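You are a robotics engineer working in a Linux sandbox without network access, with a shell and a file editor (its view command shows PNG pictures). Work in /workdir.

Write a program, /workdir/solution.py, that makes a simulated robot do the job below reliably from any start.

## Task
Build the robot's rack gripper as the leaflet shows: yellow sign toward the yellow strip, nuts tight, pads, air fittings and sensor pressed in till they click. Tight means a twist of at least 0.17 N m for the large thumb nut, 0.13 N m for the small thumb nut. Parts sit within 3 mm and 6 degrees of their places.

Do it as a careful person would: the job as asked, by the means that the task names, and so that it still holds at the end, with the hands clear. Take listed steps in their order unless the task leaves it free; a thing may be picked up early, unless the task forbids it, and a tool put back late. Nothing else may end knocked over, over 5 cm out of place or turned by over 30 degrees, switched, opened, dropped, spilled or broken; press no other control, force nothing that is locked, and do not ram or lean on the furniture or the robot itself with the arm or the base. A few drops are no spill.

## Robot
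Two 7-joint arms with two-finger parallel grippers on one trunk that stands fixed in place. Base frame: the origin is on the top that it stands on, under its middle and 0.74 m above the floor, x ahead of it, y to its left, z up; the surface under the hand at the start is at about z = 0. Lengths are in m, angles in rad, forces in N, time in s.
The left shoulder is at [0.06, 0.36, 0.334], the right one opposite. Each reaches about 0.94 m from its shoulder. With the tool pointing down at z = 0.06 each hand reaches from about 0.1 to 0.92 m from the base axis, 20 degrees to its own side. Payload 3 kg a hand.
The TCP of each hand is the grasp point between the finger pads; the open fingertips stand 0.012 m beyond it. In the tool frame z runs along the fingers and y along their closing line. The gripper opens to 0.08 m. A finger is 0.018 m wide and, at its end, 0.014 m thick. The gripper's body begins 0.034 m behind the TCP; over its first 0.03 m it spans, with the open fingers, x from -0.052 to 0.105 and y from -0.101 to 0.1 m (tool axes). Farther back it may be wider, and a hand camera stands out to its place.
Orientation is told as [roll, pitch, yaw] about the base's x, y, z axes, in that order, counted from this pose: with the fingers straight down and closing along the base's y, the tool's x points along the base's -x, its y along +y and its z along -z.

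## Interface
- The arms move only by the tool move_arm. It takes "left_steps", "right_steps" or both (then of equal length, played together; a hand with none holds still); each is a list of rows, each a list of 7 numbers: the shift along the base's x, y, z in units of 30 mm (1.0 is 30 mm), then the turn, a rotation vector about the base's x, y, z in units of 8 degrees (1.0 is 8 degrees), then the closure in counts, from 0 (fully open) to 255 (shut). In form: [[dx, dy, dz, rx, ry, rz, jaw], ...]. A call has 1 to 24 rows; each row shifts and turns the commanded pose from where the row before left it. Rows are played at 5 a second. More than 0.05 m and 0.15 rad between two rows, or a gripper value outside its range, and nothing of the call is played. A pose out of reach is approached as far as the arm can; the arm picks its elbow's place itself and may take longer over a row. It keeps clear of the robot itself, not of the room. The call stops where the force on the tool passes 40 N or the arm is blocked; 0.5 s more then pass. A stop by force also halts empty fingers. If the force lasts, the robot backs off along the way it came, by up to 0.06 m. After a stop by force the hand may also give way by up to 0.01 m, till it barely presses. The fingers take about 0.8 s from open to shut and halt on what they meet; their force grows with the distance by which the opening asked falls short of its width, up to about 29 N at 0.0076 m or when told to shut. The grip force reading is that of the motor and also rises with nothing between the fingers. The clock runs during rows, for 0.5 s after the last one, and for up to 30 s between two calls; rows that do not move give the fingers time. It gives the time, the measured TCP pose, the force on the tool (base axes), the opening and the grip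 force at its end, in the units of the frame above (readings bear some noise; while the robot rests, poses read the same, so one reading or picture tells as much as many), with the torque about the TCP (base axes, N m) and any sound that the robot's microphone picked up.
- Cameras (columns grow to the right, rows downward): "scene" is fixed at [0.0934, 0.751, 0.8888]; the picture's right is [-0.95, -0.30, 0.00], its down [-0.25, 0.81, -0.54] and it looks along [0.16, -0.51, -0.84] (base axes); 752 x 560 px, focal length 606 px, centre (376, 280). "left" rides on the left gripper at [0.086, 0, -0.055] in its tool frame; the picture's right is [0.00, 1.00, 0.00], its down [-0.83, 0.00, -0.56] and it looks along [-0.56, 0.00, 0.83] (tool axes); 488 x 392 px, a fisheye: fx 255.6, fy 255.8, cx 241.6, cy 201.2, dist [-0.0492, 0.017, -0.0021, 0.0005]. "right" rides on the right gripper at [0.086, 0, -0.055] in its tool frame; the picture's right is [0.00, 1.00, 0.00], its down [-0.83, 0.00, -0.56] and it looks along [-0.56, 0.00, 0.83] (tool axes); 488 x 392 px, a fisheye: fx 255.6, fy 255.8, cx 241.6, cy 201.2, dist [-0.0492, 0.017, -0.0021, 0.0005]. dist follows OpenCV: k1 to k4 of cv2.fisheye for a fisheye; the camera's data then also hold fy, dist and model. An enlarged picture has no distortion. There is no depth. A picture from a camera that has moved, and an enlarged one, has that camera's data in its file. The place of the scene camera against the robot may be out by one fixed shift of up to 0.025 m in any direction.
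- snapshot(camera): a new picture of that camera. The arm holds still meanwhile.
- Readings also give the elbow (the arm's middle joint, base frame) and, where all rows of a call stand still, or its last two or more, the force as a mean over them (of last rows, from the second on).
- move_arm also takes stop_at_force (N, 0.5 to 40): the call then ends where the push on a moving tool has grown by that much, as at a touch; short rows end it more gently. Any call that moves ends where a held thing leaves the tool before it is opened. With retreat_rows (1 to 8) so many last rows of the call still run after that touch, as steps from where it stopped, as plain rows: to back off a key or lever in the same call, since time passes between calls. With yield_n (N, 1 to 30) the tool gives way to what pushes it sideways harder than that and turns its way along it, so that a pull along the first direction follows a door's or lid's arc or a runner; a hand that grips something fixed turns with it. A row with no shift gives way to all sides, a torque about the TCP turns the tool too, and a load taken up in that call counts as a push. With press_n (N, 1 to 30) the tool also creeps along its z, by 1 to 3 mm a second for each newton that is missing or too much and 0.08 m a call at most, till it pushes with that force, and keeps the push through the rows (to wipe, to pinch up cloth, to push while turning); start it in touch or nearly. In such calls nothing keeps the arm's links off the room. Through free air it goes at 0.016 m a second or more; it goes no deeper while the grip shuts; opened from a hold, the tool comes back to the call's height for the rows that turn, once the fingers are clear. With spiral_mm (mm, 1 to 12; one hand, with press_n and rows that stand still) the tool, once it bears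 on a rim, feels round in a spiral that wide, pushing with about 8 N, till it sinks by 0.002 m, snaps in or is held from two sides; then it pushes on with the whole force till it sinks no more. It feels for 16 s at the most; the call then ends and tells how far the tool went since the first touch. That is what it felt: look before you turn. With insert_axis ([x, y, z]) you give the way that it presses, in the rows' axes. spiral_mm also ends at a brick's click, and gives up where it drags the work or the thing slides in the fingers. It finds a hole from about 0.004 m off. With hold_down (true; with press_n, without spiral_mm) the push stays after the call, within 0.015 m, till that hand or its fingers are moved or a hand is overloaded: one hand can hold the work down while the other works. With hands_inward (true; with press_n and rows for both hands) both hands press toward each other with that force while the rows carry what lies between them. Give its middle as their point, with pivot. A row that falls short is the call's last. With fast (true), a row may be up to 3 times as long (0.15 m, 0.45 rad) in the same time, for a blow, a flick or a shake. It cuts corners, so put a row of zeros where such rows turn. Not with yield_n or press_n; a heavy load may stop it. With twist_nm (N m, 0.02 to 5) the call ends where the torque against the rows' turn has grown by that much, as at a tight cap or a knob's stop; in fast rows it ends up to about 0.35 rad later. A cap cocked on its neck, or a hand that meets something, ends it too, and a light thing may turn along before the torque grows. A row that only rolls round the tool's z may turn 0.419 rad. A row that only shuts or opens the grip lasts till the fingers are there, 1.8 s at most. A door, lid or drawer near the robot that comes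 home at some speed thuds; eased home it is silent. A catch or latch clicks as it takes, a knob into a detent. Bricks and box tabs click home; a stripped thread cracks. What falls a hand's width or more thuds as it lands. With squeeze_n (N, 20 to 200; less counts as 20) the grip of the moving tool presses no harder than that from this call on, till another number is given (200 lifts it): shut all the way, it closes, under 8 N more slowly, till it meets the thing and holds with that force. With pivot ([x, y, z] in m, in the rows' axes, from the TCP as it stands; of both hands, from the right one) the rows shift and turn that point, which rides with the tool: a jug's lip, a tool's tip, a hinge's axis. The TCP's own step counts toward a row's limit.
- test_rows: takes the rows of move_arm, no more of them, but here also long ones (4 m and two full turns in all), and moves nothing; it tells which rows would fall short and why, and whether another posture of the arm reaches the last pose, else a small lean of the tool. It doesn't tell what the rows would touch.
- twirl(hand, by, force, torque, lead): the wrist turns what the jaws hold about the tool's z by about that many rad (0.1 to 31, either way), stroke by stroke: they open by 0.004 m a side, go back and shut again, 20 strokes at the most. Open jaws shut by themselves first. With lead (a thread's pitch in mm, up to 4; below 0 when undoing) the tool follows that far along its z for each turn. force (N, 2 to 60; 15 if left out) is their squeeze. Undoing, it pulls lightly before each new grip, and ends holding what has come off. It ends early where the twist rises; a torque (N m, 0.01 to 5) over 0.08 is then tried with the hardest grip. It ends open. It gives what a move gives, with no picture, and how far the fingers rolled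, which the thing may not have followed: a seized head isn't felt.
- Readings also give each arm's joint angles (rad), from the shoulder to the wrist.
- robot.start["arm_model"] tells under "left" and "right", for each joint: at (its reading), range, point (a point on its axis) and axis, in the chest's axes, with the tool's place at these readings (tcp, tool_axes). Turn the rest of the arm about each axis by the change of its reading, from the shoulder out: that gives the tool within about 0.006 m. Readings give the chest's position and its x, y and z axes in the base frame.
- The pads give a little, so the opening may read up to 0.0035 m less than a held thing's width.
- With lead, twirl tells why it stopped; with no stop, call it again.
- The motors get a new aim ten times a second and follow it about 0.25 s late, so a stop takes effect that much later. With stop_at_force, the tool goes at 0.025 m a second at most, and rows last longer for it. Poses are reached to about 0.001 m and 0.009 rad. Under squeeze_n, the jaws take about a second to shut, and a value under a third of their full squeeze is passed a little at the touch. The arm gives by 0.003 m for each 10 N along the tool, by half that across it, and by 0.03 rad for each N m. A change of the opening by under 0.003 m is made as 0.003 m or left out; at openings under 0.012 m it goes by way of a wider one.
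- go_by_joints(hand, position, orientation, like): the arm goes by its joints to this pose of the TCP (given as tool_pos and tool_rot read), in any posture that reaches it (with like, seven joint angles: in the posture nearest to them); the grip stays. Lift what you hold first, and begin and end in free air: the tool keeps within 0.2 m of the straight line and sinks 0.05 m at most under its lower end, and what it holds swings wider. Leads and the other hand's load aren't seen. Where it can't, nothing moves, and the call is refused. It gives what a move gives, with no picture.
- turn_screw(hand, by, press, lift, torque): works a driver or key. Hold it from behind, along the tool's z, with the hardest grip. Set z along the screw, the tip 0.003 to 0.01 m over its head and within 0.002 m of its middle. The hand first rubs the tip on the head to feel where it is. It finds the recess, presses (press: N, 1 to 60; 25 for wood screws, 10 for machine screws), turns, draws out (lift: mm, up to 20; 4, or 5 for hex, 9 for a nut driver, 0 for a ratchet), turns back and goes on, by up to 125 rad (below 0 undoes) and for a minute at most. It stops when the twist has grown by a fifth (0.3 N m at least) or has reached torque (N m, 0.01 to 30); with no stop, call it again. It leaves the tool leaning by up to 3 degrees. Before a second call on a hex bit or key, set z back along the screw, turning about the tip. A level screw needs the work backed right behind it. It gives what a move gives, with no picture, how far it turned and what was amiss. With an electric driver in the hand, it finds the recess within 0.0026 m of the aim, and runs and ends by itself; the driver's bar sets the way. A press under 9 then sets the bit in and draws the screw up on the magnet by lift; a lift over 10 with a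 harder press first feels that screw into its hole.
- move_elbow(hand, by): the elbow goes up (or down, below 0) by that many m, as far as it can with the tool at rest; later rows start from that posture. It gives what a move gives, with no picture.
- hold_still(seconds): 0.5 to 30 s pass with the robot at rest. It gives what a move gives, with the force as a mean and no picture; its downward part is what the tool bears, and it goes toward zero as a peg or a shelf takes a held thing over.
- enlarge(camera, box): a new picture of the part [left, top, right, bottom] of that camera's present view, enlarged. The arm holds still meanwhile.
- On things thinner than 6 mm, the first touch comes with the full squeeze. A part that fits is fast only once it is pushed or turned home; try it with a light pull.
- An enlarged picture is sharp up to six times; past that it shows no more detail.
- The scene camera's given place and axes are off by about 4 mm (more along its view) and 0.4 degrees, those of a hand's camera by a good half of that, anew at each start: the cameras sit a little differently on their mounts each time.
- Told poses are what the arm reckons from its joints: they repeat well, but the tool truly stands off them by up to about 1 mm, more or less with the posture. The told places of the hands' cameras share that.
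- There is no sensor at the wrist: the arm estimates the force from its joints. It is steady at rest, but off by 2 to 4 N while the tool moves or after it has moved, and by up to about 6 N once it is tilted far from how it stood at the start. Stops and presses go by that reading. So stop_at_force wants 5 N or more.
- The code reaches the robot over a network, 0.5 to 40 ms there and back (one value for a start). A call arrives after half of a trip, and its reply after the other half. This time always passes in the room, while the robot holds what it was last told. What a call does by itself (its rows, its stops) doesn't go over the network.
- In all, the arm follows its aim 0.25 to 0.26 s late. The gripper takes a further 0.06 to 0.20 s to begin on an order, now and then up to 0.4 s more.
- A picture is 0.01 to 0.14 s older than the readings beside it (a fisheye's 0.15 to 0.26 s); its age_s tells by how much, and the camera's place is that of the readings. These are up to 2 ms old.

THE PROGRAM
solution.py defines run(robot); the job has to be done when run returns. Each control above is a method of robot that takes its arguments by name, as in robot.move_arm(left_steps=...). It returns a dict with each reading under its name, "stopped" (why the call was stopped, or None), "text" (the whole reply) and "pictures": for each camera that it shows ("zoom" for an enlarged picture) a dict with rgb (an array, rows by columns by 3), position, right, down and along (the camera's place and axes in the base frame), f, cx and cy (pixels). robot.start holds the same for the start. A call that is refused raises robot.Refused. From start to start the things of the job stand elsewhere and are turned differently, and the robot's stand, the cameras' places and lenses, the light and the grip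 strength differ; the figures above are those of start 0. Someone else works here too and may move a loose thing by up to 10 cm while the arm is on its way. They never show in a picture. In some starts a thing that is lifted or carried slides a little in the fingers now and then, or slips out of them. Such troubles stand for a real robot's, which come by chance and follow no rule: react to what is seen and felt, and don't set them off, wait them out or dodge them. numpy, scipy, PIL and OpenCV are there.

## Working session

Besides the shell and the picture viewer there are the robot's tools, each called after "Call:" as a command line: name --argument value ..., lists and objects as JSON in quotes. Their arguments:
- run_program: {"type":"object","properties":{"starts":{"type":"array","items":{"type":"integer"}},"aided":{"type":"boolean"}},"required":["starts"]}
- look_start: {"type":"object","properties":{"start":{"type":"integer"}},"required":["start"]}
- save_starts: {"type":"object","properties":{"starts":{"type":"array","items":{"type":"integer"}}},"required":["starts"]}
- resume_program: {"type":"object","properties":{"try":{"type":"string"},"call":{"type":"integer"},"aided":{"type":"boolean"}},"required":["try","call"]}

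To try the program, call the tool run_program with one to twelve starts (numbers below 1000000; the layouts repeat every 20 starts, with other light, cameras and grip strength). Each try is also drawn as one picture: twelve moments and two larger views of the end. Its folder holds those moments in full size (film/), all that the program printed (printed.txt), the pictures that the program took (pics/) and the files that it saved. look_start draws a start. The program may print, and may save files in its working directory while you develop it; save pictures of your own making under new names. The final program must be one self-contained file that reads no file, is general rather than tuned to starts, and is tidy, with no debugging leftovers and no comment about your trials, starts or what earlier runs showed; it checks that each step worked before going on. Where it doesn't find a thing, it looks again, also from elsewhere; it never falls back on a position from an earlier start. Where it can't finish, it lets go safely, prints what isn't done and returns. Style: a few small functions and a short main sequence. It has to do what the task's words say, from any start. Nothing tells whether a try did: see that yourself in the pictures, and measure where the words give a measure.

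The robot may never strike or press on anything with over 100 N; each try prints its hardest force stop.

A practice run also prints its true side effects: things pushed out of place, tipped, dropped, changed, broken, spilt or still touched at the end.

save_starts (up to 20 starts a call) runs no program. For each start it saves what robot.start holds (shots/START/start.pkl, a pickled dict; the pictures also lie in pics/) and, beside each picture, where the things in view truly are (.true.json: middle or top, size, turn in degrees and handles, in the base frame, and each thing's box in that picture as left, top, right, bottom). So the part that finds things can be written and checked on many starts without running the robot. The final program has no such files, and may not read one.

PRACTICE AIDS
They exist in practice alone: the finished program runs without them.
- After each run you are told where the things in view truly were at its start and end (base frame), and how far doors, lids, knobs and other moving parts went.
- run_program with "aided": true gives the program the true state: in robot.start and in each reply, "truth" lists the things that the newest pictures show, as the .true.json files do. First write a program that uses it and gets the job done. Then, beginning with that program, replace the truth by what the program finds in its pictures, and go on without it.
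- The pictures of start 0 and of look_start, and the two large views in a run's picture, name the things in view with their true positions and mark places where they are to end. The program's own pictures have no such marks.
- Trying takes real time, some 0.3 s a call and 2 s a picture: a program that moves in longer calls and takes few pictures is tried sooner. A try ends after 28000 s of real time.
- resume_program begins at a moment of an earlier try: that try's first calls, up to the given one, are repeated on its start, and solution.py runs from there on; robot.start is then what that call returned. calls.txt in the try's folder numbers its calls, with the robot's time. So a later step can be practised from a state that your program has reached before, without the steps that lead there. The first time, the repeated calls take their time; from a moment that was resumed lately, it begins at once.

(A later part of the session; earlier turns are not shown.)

```bash
cd /workdir && cat src/c_parts.py src/d_kin.py src/e_vision.py
```

```text
# ---------------------------------------------------------------- the things of the job

SOCKETS = {"green": (-46, 47), "red": (46, 47), "orange": (46, -47)}
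SIDES = (-1, 1)


def stud(radius, low, high, at):
    return "metal", lathe([(radius, low), (radius, high - 0.9), (radius - 0.9, high)], at, 16)


def nut_shape(colour, boss, head, height, bore):
    crown = lathe([(head - 1, 5), (head, 6), (head, height - 1), (head - 1, height)])
    return Shape([(colour, lathe([(boss, 0), (boss, 5)])), (colour, crown)],
                 [(1, circle(bore, height)), (-1, circle(bore, 0))])


def fitting_shape(colour):
    return Shape([("brass", lathe([(2.2, 0), (3, 1.5), (3, 9)], sides=24)), ("metal", lathe([(6.5, 9), (6.5, 17)])),
                  (colour, lathe([(6.2, 17), (6.2, 29)])), (colour, lathe([(6.9, 29), (6.9, 35)]))],
                 [(1, circle(2.2, 35))])


PLATE = Shape(
    [("grey", block((-88, 88), (-94, 88), (0, 8.1), 1.5)), ("metal", lathe([(80, 8.1), (80, 23.3), (79, 24.3)], sides=64))]
    + [(colour, lathe([(8.5, 24.3), (8.5, 34.3)], at)) for colour, at in SOCKETS.items()]
    + [stud(3, 24.3, 51, (58 * side, 0)) for side in SIDES],
    [(1, oblong((-75.3, 75.3), (-92.3, -83.2), 8.1))] + [(1, circle(3.3, 34.3, at)) for at in SOCKETS.values()], 2)
ADAPTER = Shape([("blue", block((-72.9, 72.9), (-24.9, 24.9), (0, 7.8)))],
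                [(1, circle(3.7, 7.8, (58 * side, 0))) for side in SIDES], 1.5)
BODY = Shape(
    [("grey", block((-22, 22), (-50, 50), (0, 34), 2)), ("metal", block((-69.8, 69.8), (-19.7, 19.7), (0, 5.8)))]
    + [("metal", block((-10.7, 10.7), sorted((11.3 * side, 48.6 * side)), (34, 39.7))) for side in SIDES]
    + [stud(2.5, 39.7, 59, (0, 20 * side)) for side in SIDES] + [stud(2, 39.7, 46, (0, 35 * side)) for side in SIDES],
    [(1, circle(3.8, 5.8, (58 * side, 0))) for side in SIDES] + [(1, oblong((12.5, 19.5), (-43, -13), 34))], 1.5)
FINGER = Shape(
    [("metal", block((-10, 10), (-23, 23), (0, 8))),
     ("metal", np.vstack([block((-10, 10), (17, 23), (0, 43.5)), oblong((-9.7, 9.7), (18.1, 21.9), 47)]))],
    [(side, circle(radius, 4 + 4 * side, (0, y))) for radius, y in ((3.1, -15), (2.5, 0)) for side in SIDES])
LARGE_NUT = nut_shape("black", 7.2, 12.2, 18, 3.25)
SMALL_NUT = nut_shape("brass", 6.5, 9.6, 16, 2.7)
PAD = Shape([("red", block((-13.3, 13.3), (-6.25, 6.25), (0, 19.9)))], [(-1, oblong((-10.4, 10.4), (-3.3, 3.3), 0))])
RED_FITTING, GREEN_FITTING = fitting_shape("red"), fitting_shape("green")
SENSOR = Shape([("metal", lathe([(2.2, 0), (3, 1.5), (3, 9)], sides=24)), ("metal", lathe([(6, 9), (6, 39)])),
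                ("orange", lathe([(6.4, 39), (6.4, 53.5), (4.9, 55)]))])
PARTS_BOARD = Shape(
    [("grey", block((-110, 110), (-115, 115), (0, 11), 2)), ("black", block((-85, 85), (80, 104), (11, 24)))],
    [(1, oblong((-100, -20), (-112, -102.6), 11))] + [(1, circle(3.2, 24, (x, 92))) for x in (-60, 0)], 3)
JAW = Shape([("black", block((-9.5, 9.5), (-0.5, 15), (-6, 12.5))), ("white", block((-11, 11), (6, 22), (-15, -4))),
             ("white", block((-11, 11), (10, 28), (-36, -14)))], spacing=2)
PALM = Shape([("white", block((-21, 21), (-104, 104), (-75, -34)))], spacing=10)
LEAFLET = Shape([("white", np.vstack([oblong((-210, 210), (-105, 95), 0), oblong((-210, 210), (-105, 95), 5),
                                      oblong((-210, 210), (42, 46), 265)]))], spacing=5)
BODY_BOARD = Shape([("grey", block((-100, 100), (-115, 115), (0, 11), 2))], spacing=3)


def round_clamps(width, low, high):
    return [(turn(Z * angle) @ X, width, (0, 0, low), (0, 0, high)) for angle in np.arange(12) * 15 * DEG]


def grips_of(axis, width, low, high):
    """Tool poses that close along an axis on a patch of the part; each with the width and how poor its hold is."""
    patch = grid(*[np.linspace(a, b, min(9, int(b - a) + 1)) for a, b in zip(low, high)]) * MM
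    middle, first = patch.mean(0), np.cross(axis, Z) if abs(axis[2]) < 0.5 else X
    frame = np.array([first, axis, np.cross(first, axis)]).T
    offsets = np.stack(np.meshgrid([-8, -4, 0, 4, 8], 0, [1, 3.5, 5.5, 7, 8.5, 10, 12, 14, 16, 18]), -1).reshape(-1, 3) * MM
    grips = pose(middle, turn(np.arange(72)[:, None] * 5 * DEG * axis) @ frame)[:, None] @ pose(-offsets)
    grips = grips.reshape(-1, 4, 4)
    local = carry(inverse(grips), patch)
    depth = np.minimum(9 * MM - abs(local[..., 0]), 8.5 * MM - abs(local[..., 2] - 3.5 * MM))
    share = np.clip(depth / (3 * MM) + 0.3, 0, 1).mean(1)
    share, off_middle = share / share.max(), np.tile(norm(offsets - 3.5 * MM * Z), 72)
    grips, flaw = grips[share > 0.25], (3 * (1 - share) ** 2 + off_middle / (30 * MM))[share > 0.25]
    return np.concatenate([grips, grips @ flat(0, 0, 0, np.pi)]), np.full(2 * len(grips), width * MM), np.tile(flaw, 2)


class Kind:
    """A sort of thing. twins: how many turns about its z leave it the same; rests: its axes that may point up."""

    def __init__(self, name, shape, count=1, twins=1, clamps=(), rests=()):
        self.name, self.shape, self.count, self.clamps, self.rests = name, shape, count, clamps, rests
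        self.twins = pose(rotation=turn(np.arange(twins)[:, None] * 2 * np.pi / twins * Z))

    @cached_property
    def grips(self):
        return [np.concatenate(column) for column in zip(*[grips_of(*clamp) for clamp in self.clamps])]


ROUND = 24
FITTING_CLAMPS = round_clamps(12.6, 17, 29) + [(Z, 35, (-2, -2, 17.5), (2, 2, 17.5))]
KINDS = {kind.name: kind for kind in (
    Kind("tool plate", PLATE),
    Kind("gripper leaflet", LEAFLET),
    Kind("finger parts board", PARTS_BOARD),
    Kind("gripper body board", BODY_BOARD, twins=2),
    Kind("adapter plate", ADAPTER, 1, 2, [(Y, 49.8, (-9, 0, 0), (9, 0, 7.8))], [Z]),
    Kind("gripper body", BODY, 1, 1, [(X, 44, (0, -9, 16), (0, 9, 32))], [Z]),
    Kind("red air fitting", RED_FITTING, 1, ROUND, FITTING_CLAMPS, [Y]),
    Kind("green air fitting", GREEN_FITTING, 1, ROUND, FITTING_CLAMPS, [Y]),
    Kind("rack sensor", SENSOR, 1, ROUND, round_clamps(12.8, 39, 53) + round_clamps(12, 20, 36), [Y]),
    Kind("large thumb nut", LARGE_NUT, 2, ROUND, round_clamps(24.4, 7, 17) + [(Z, 18, (-5, -5, 9), (5, 5, 9))], [Z, Y]),
    Kind("small thumb nut", SMALL_NUT, 2, ROUND, round_clamps(19.2, 7, 15) + [(Z, 16, (-5, -5, 8), (5, 5, 8))], [Z, Y]),
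    Kind("gripper finger", FINGER, 2, 1, [(Y, 6, (-9, 20, 24), (9, 20, 42)), (X, 20, (0, 17, 22), (0, 23, 42)),
                                          (X, 20, (0, -4, 0), (0, 20, 8)), (Z, 8, (-9, -20, 4), (9, -4, 4))], [Z, X, -X, -Y]),
    Kind("finger pad", PAD, 2, 2, [(X, 26.6, (0, -5, 3), (0, 5, 19)), (Y, 12.5, (-9, 0, 3), (9, 0, 19)),
                                   (Z, 19.9, (-9, -5, 10), (9, 5, 10))], [Z, Y]))}


class Thing:
    def __init__(self, kind, at):
        self.kind, self.shape, self.at, self.fitted = kind, kind.shape, at, False

    @property
    def middle(self):
        return carry(self.at, self.shape.middle)

# ---------------------------------------------------------------- arm kinematics

DOWN = np.diag([-1.0, 1.0, -1.0])
POST = np.array([0.02, 0.0])


def angle_about(axis, start, end):
    return np.arctan2(dot(np.cross(start, end), axis), dot(start, end) - dot(start, axis) * dot(end, axis))


def two_angles(first, second, start, end, branch):
    """Angles about two crossing axes, the second applied first, that take one vector to another (nan if none do)."""
    cosine, across = first @ second, np.cross(first, second)
    a = (cosine * dot(start, second) - dot(end, first)) / (cosine ** 2 - 1)
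    b = (cosine * dot(end, first) - dot(start, second)) / (cosine ** 2 - 1)
    rest = (dot(start, start) - a * a - b * b - 2 * a * b * cosine) / (across @ across)
    c = branch * np.sqrt(np.where(rest > 0, rest, np.nan))
    middle = a[..., None] * first + b[..., None] * second + c[..., None] * across
    return angle_about(first, middle, end), angle_about(second, start, middle)


class Kinematics:
    """All the postures in which one arm reaches a pose, and how comfortable they are."""

    def __init__(self, model, chest):
        self.rest, self.range = np.array(model["at"]), np.array(model["range"])
        self.points, self.axes = np.array(model["point"]) + chest, unit(np.array(model["axis"]))
        self.tool = pose(np.array(model["tcp"]) + chest, np.array(model["tool_axes"]).T)
        self.shoulder = self.points[0]

    def joint(self, index, angle):
        skew, angle = np.cross(np.eye(3), self.axes[index]), np.asarray(angle)[..., None, None]
        rotation = np.eye(3) + np.sin(angle) * skew + (1 - np.cos(angle)) * (skew @ skew)
        return pose(self.points[index] - rotation @ self.points[index], rotation)

    def skeleton(self, joints):
        """Upper arm end, elbow, wrist and tool pose at these joint angles."""
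        at, marks = np.eye(4), []
        for index in range(7):
            at = at @ self.joint(index, joints[..., index] - self.rest[index])
            if index in (2, 3, 4):
                marks.append(at[..., :3, :3] @ self.points[index] + at[..., :3, 3])
        return (*marks, at @ self.tool)

    def postures(self, goal):
        last = np.linspace(*self.range[6], 80) - self.rest[6]
        chain = goal @ inverse(self.tool) @ self.joint(6, -last)
        wrist, axis = self.points[4], self.axes[3]
        seen = carry(inverse(chain), [self.shoulder])[:, 0] - wrist
        fore, upper = wrist - self.points[3], self.shoulder - self.points[3]
        cosine = (fore @ fore + upper @ upper - dot(seen, seen)) / (2 * norm(fore) * norm(upper))
        straight = angle_about(axis, fore, upper)
        bend = straight - np.sign(straight) * np.arccos(np.where(abs(cosine) < 1, cosine, np.nan))
        elbow = self.joint(3, bend)
        wanted = carry(inverse(elbow), [self.shoulder])[:, 0] - wrist
        found = []
        for flip in (1, -1):
            fifth, sixth = two_angles(self.axes[4], self.axes[5], seen, wanted, flip)
            rest = (chain @ inverse(elbow @ self.joint(4, fifth) @ self.joint(5, sixth)))[:, :3, :3]
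            for over in (1, -1):
                first, second = two_angles(self.axes[0], self.axes[1], self.axes[2], rest @ self.axes[2], over)
                left = inverse(self.joint(0, first) @ self.joint(1, second))[:, :3, :3] @ rest
                third = angle_about(self.axes[2], self.axes[1], left @ self.axes[1])
                found.append(np.stack([first, second, third, bend, fifth, sixth, last], -1))
        middle = self.range.mean(1)
        joints = wrap(np.concatenate(found) + self.rest - middle) + middle
        return joints[self.slack(joints) > 0]

    def slack(self, joints):
        return np.minimum(joints - self.range[:, 0], self.range[:, 1] - joints).min(-1)


    def easiest(self, goal):
        """The least strained posture that reaches a pose: its strain (inf if there is none) and its joint angles."""
        joints = self.postures(goal)
        if not len(joints):
            return np.inf, None
        _, elbow, wrist, _ = self.skeleton(joints)
        strain = (12 * np.maximum(0.35 - self.slack(joints), 0) ** 2 + 4 * np.maximum(0.52 - elbow[:, 2], 0)
                  + 0.1 * joints[:, 2] ** 2 + 0.12 * joints[:, 4] ** 2 + 20 * np.maximum(0.12 - wrist[:, 2], 0))
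        strain[self.slack(joints) < 0.06] = np.inf
        return strain.min(), joints[strain.argmin()]

# ---------------------------------------------------------------- pictures

class View:
    """An enlarged picture, the pose of its camera and the things known to stand in the way."""

    def __init__(self, picture, camera, screens=()):
        self.image = cv2.GaussianBlur(picture["rgb"].astype(np.float32), (0, 0), 0.7)
        self.focal, self.centre = picture["f"], np.array([picture["cx"], picture["cy"]])
        self.size = np.array(self.image.shape[1::-1])
        self.camera, self.screens = camera, list(screens)

    @property
    def eye(self):
        return self.camera[:3, 3]

    def project(self, points):
        local = (points - self.eye) @ self.camera[:3, :3]
        depth = np.maximum(local[..., 2:], 1e-3)
        return self.centre + self.focal * local[..., :2] / depth, depth

    def rays(self, pixels):
        plane = (pixels - self.centre) / self.focal
        return np.concatenate([plane, np.ones_like(plane[..., :1])], -1) @ self.camera[:3, :3].T

    def on_level(self, pixels, z):
        rays = self.rays(pixels)
        return self.eye + rays * (z - self.eye[2]) / np.minimum(rays[..., 2:], -1e-3)

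    def pixel_size(self, point):
        return float(self.project(point)[1][0]) / self.focal

    def frames(self, points, border=3):
        pixels = self.project(points)[0]
        return ((pixels > border) & (pixels < self.size - 1 - border)).all(-1)

    def sees(self, points):
        clear = self.frames(points)
        for shape, at, margin in self.screens:
            back = inverse(at)
            middle, rays = carry(at, shape.middle) - self.eye, unit(points - self.eye)
            near = clear & (norm(np.cross(rays, middle)) < shape.radius + 2 * MM)
            if near.any():
                clear[near] = ~shape.hides(carry(back, points[near]), carry(back, self.eye), margin)
        return clear

    def colours(self, pixels):
        pixels = pixels.astype(np.float32)
        return cv2.remap(self.image, pixels[..., 0], pixels[..., 1], cv2.INTER_LINEAR, borderMode=cv2.BORDER_REPLICATE)

    def find_edges(self, points, tangents, reach):
        """Looks across each projected edge point: pixel normals, offsets of the edges found, and their strength."""
        pixels = self.project(points)[0]
        along = self.project(points + 1e-4 * tangents)[0] - pixels
        along = unit(along)
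        normals = along[:, ::-1] * (1, -1)
        steps = np.arange(-int(reach) - 3, int(reach) + 4)
        lines = pixels[:, None] + steps[:, None] * normals[:, None]
        profile = sum(self.colours(lines + shift * along[:, None]) for shift in (-2, 0, 2)) / 3
        slope = norm(profile[:, 2:] - profile[:, :-2])
        contrast = slope[:, 1:-1] / (profile[:, 2:-2].mean(-1) + 40)
        peak = (slope[:, 1:-1] >= slope[:, 2:]) & (slope[:, 1:-1] >= slope[:, :-2])
        strength = peak * contrast ** 2 / (contrast ** 2 + 0.09 ** 2)
        best = (strength * np.exp(-0.7 * (steps[2:-2] / reach) ** 2)).argmax(1)
        rows = np.arange(len(best))
        before, top, after = (slope[rows, best + k] for k in range(3))
        offset = steps[best + 2] + np.clip((after - before) / np.maximum(2 * (2 * top - before - after), 1e-6), -1, 1)
        return normals, offset, strength[rows, best]


def visible_edges(shape, at, view):
    drawn = shape.edges_from(carry(inverse(at), view.eye))
    drawn = drawn[view.sees(carry(at, shape.edge[drawn]))]
    points, tangents = carry(at, shape.edge[drawn]), shape.tangent[drawn] @ at[:3, :3].T
    return points, tangents, shape.length[drawn] * norm(np.cross(tangents, unit(points - view.eye)))


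def edge_equations(shape, at, view, reach, pivot):
    """Weighted equations for the small shift and turn about the pivot that lay the shape's edges on the picture's."""
    points, tangents, lengths = visible_edges(shape, at, view)
    if not len(points):
        return np.zeros((0, 6)), np.zeros(0)
    pixel = view.pixel_size(carry(at, shape.middle))
    reach = np.clip(reach / pixel, 1.5, 40)
    normals, offset, strength = view.find_edges(points, tangents, reach)
    pixels, depth = view.project(points)
    slant = -dot(normals, pixels - view.centre)[:, None] / view.focal
    pull = (np.hstack([normals, slant]) * view.focal / depth) @ view.camera[:3, :3].T
    weight = np.sqrt(strength * lengths / (8 * MM) / (1 + (2.5 * offset / reach) ** 2) ** 2)
    weight = weight / np.hypot(0.4, 0.1 * MM / pixel)
    return np.hstack([pull, np.cross(points - pivot, pull)]) * weight[:, None], offset * weight


def nudged(at, step, pivot):
    rotation = turn(step[3:])
    return pose(pivot + step[:3] - rotation @ pivot, rotation) @ at


def fit(shape, at, views, reach=3 * MM, doubt=None, rounds=9):
    """Refines a pose. doubt: how far it may be off, along and about the base's axes, or that as an information matrix."""
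    doubt = np.array((0.02,) * 3 + (0.5,) * 3 if doubt is None else doubt)
    prior, start = np.diag(doubt ** -2.0) if doubt.ndim == 1 else doubt, at
    for reach in np.geomspace(reach, 0.35 * MM, rounds):
        pivot = carry(at, shape.middle)
        rows, values = map(np.concatenate, zip(*[edge_equations(shape, at, view, reach, pivot) for view in views]))
        back = np.concatenate([carry(start, shape.middle) - pivot, turn_between(at, start)])
        at = nudged(at, np.linalg.solve(rows.T @ rows + prior, rows.T @ values + prior @ back), pivot)
    return at


def edge_support(shape, at, view):
    """The length of the edges in sight, and how much of it the picture bears out."""
    points, tangents, lengths = visible_edges(shape, at, view)
    if not len(points):
        return 0.0, 0.0
    reach = max(1.5, 0.5 * MM / view.pixel_size(carry(at, shape.middle)))
    _, offset, strength = view.find_edges(points, tangents, reach)
    return lengths.sum(), (lengths * strength * np.exp(-0.7 * (offset / reach) ** 2)).sum()
```

```bash
cd /workdir && cat src/f_arm.py src/g_room.py
```

```text
# ---------------------------------------------------------------- one arm and its camera

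CAMERA = pose((0.0855, 0, -0.0545), turn(Y * -34.2 * DEG) @ turn(Z * 90 * DEG))
FRAME = np.array([488, 392])
OPEN = 80 * MM
IN_REACH, OTHER_POSTURE = "every row is in reach", "another posture of the arm reaches"


def lean(yaw, tilt=0.0):
    """The tool's rotation with its camera at the heading yaw + 180 degrees; a tilt above 0 lifts the camera."""
    return turn(Z * yaw) @ turn(Y * tilt) @ DOWN


def yaw_and_tilt(tool):
    """A tool's rotation as a tilt (a level rotation vector) followed by a yaw."""
    rotation = tool[:3, :3] @ DOWN
    tilt = aligning(Z, rotation[:, 2])
    yaw = heading((tilt.T @ rotation)[:, 0])
    return yaw, turn(-Z * yaw) @ Rotation.from_matrix(tilt).as_rotvec()


def between(start, end, step=45 * MM):
    """Poses along the straight way between two, without the first."""
    shift, spin = end[:3, 3] - start[:3, 3], turn_between(start, end)
    count = int(max(1, np.ceil(norm(shift) / step), np.ceil(norm(spin) / 0.14)))
    shares = np.arange(1, count + 1)[:, None] / count
    return list(pose(start[:3, 3] + shares * shift, turn(shares * spin) @ start[:3, :3]))


class Arm:
    def __init__(self, robot, hand, readings):
        self.robot, self.hand, self.readings = robot, hand, readings
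        self.kinematics = Kinematics(readings["arm_model"][hand], np.array(readings["chest position"]))
        self.lens = robot.start["pictures"][hand]
        self.side = 1 if hand == "left" else -1
        self.jaw, self.mount, self.strains = 0, CAMERA, {}
        self.held = self.hold = None

    def read(self, name):
        return self.readings[f"{self.hand}_{name}"]

    @property
    def tool(self):
        return pose(self.read("tool_pos"), Rotation.from_euler("xyz", self.read("tool_rot")).as_matrix() @ DOWN)

    @property
    def gap(self):
        return self.read("finger_gap")

    @property
    def joints(self):
        return np.array(self.read("joint angles"))

    def call(self, control, **arguments):
        try:
            reply = getattr(self.robot, control)(**arguments)
        except self.robot.Refused as refusal:
            raise Trouble(f"{control} was refused: {refusal}") from None
        self.readings.update(reply)
        return reply

    def strain(self, goal, asked=False):
        """How hard a pose is to reach (inf: too hard), by the arm's model or, if asked, by the robot's word too."""
        key = np.round(goal[:3] * (12, 12, 12, 60)).astype(int).tobytes()
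        if key not in self.strains:
            self.strains[key] = self.kinematics.easiest(goal)[0]
        if asked and not any(word in self.test([goal]) for word in (IN_REACH, OTHER_POSTURE)):
            self.strains[key] = np.inf
        return self.strains[key]

    def test(self, path):
        return self.robot.test_rows(**{f"{self.hand}_steps": self.rows(path)})["text"]

    def rows(self, path):
        path = np.array([self.tool] + list(path))
        steps = np.hstack([np.diff(path[:, :3, 3], axis=0) / (30 * MM), turn_between(path[:-1], path[1:]) / (8 * DEG)])
        return [[*map(float, step), self.jaw] for step in steps]

    def play(self, rows, **options):
        for first in range(0, len(rows), 24):
            reply = self.call("move_arm", **{f"{self.hand}_steps": rows[first:first + 24]}, **options)
            if reply["stopped"]:
                break
        return reply

    def move(self, *goals, step=45 * MM, **options):
        path = [at for leg in zip((self.tool, *goals), goals) for at in between(*leg, step)]
        return self.play(self.rows(path + path[-1:] * 3), **options)

    def stay(self, count=1, **options):
        return self.play([[0, 0, 0, 0, 0, 0, self.jaw]] * count, **options)

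    def settle(self, goal, point=(0, 0, 0), tolerance=0.3 * MM, tries=8):
        """Corrects the pose till a point that rides with the tool is at its goal."""
        for _ in range(tries):
            if norm(carry(self.tool, point) - carry(goal, point)) < tolerance and norm(turn_between(self.tool, goal)) < 0.012:
                break
            self.move(goal)

    def grip(self, gap, **options):
        self.jaw = int(np.clip(round(255 * (1 - gap / OPEN)), 0, 255))
        return self.stay(**options)

    def jump(self, goal, joints):
        angles = Rotation.from_matrix(goal[:3, :3] @ DOWN).as_euler("xyz")
        return self.call("go_by_joints", hand=self.hand, position=goal[:3, 3].tolist(), orientation=angles.tolist(),
                         like=joints.tolist())

    def arc(self, goal, height, other_way=False):
        """Poses up to a height, round the arm's base and down to a goal; the wrist unwinds, unless told the other way."""
        ends = []
        for at in (self.tool, goal):
            offset, (yaw, tilt) = at[:3, 3] - self.kinematics.shoulder, yaw_and_tilt(at)
            bearing, middle = heading(offset), heading(offset) - self.side * 45 * DEG
            ends.append([bearing, norm(offset[:2]), max(at[2, 3], height), middle + wrap(yaw - middle), *tilt])
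        ends = np.array(ends)
        ends[1, 3] -= other_way * np.copysign(2 * np.pi, ends[1, 3] - ends[0, 3])
        count = int(np.clip(np.ceil(max(abs(ends[1] - ends[0]) / (0.25, 0.15, 0.15, 0.5, 0.5, 0.5, 1))), 1, 14))
        path = [pose((*(self.kinematics.shoulder + turn(Z * bearing) @ X * radius)[:2], z), turn(Z * yaw) @ turn(tilt) @ DOWN)
                for bearing, radius, z, yaw, *tilt in np.linspace(*ends, count + 1)]
        return path[int(height <= self.tool[2, 3]):] + [goal] * int(height > goal[2, 3])

    def outline(self):
        """Points on the hand and on what it holds, in the tool's frame."""
        load = [carry(self.hold, self.held.shape.cloud[::4])] if self.held else []
        return np.concatenate([HAND_POINTS[::2], jaw_points(self.gap)[::3], *load])

    def jaws(self):
        return [self.tool @ flat(0, side * self.gap / 2, 0, (1 - side) * 90 * DEG) for side in SIDES]

    def picture(self, point, span):
        """An enlarged view, about span wide, of the place round a point."""
        local = carry(inverse(self.tool @ CAMERA), point)
        angle = np.arccos(unit(local)[2])
        bent = angle * np.polyval([*self.lens["dist"][::-1], 1], angle ** 2)
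        half = np.clip(self.lens["f"] * np.arctan(span / 2 / norm(local)), 41, 195)
        middle = np.array([self.lens["cx"], self.lens["cy"]]) + self.lens["f"] * bent * unit(local[:2])
        middle = np.clip(middle, half + 0.5, FRAME - half - 0.5)
        box = np.concatenate([middle - half, middle + half]).tolist()
        picture = self.robot.enlarge(camera=self.hand, box=box)["pictures"]["zoom"]
        return View(picture, self.tool @ self.mount, [(PALM, self.tool, MM)] + [(JAW, at, 0.5 * MM) for at in self.jaws()])

    def calibrate(self, views, tools, plate):
        """Finds how the camera truly sits on the hand, from views of the plate; gives the plate's pose."""
        pivot = carry(plate, PLATE.middle)
        information = np.diag(np.array([0.05, 0.05, MM, 0.003, 0.003, 0.3] + [3 * MM] * 3 + [0.006] * 3) ** -2.0)
        pull = np.zeros(12)
        pull[2] = -plate[2, 3] * information[2, 2]
        for view, tool in zip(views, tools):
            seen = fit(PLATE, plate, [view], 5 * MM, (5 * MM,) * 3 + (0.02,) * 3)
            rows = edge_equations(PLATE, seen, view, 0.5 * MM, pivot)[0]
            spread = np.linalg.inv(rows.T @ rows + np.eye(6)) + np.diag([0.2 * MM] * 3 + [0.001] * 3) ** 2
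            axes = tool[:3, :3]
            mount = np.block([[axes, np.cross(pivot - tool[:3, 3], axes.T).T * -1], [np.zeros((3, 3)), axes]])
            link = np.hstack([np.eye(6), -mount])
            information += link.T @ np.linalg.solve(spread, link)
            offset = np.concatenate([carry(seen, PLATE.middle) - pivot, turn_between(plate, seen)])
            pull += link.T @ np.linalg.solve(spread, offset)
        step = np.linalg.solve(information, pull)
        self.mount = pose(step[6:9], turn(step[9:])) @ self.mount
        return nudged(plate, step[:6], pivot)


# ---------------------------------------------------------------- room to move

CORNER, CELLS = np.array([-0.1, -0.9]), np.array([1000, 1800])


def shell(xs, ys, zs, spacing):
    """Points all over the faces of a box."""
    limits = np.array([xs, ys, zs], float)
    points = grid(*[np.linspace(low, high, int(np.ceil((high - low) / spacing)) + 1) for low, high in limits])
    return points[(points[:, :, None] == limits).any((1, 2))] * MM


JAW_POINTS = np.concatenate([shell((-9, 9), (0, 14.5), (-5, 12), 2.5), shell((-11, 11), (8, 21), (-14, -5), 3),
                             shell((-11, 11), (11, 27), (-34, -14), 3.5)])
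HAND_POINTS = np.concatenate(
    [shell((-21, 21), (-104, 104), (-75, -34), 7), shell((-32, 32), (-104, 104), (-150, -75), 14),
     shell((-53, -28), (-17, 17), (-81, -44), 6), shell((70, 93), (-17, 17), (-90, -48), 7),
     shell((93, 107), (-17, 17), (-80, -54), 7), shell((20, 75), (-17, 17), (-100, -65), 10),
     lathe([(55, z) for z in range(-150, -300, -15)], sides=20) * MM])


def jaw_points(gap):
    points = JAW_POINTS + Y * gap / 2
    return np.concatenate([points, points * (1, -1, 1)])


@lru_cache(maxsize=400)
def stamps(shape, at):
    """The height of each solid of a shape, as patches of the millimetre grid."""
    at, patches = np.frombuffer(at).reshape(4, 4), []
    for corners, planes in zip(shape.solids, shape.planes):
        cells = (carry(at, corners)[:, :2] - CORNER) / MM
        low, high = np.clip([np.floor(cells.min(0)), np.ceil(cells.max(0)) + 1], 0, CELLS).astype(int)
        points = grid(*map(np.arange, low, high)) * MM + CORNER
        top, bottom = np.full(len(points), np.inf), np.full(len(points), -np.inf)
        for normal, offset in zip(planes[:, :3] @ at[:3, :3].T, planes[:, 3]):
            level = (normal @ at[:3, 3] - offset - points @ normal[:2]) / (normal[2] if abs(normal[2]) > 1e-6 else 1e-6)
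            top, bottom = (top, np.maximum(bottom, level)) if normal[2] < -1e-6 else (np.minimum(top, level), bottom)
        patches.append((tuple(map(slice, low, high)), np.where(top > bottom, top, 0).reshape(high - low)))
    return patches


class Relief:
    """How high some things stand on the table. From a pose that is clear of it, the way straight up is clear too."""

    def __init__(self, things):
        self.widened = {0: np.zeros(CELLS, np.float32)}
        for thing in things:
            for window, heights in stamps(thing.shape, thing.at.tobytes()):
                self.widened[0][window] = np.maximum(self.widened[0][window], heights)

    def height(self, points, margin=0):
        """The greatest height within margin (mm) of each point."""
        if margin not in self.widened:
            form = cv2.MORPH_ELLIPSE if 1 < margin < 7 else cv2.MORPH_RECT
            self.widened[margin] = cv2.dilate(self.widened[0], cv2.getStructuringElement(form, (2 * margin + 1,) * 2))
        cells = np.clip(((points[..., :2] - CORNER) / MM + 0.5).astype(int), 0, CELLS - 1)
        return self.widened[margin][cells[..., 0], cells[..., 1]]

    def room(self, points, margin=0):
        return (points[..., 2] - self.height(points, margin)).min(-1)

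    def admits(self, tool, gap, margin=1):
        return (self.room(carry(tool, jaw_points(gap)), margin) > 0.6 * MM
                and self.room(carry(tool, HAND_POINTS), margin + 3) > (1 + margin) * MM)
```

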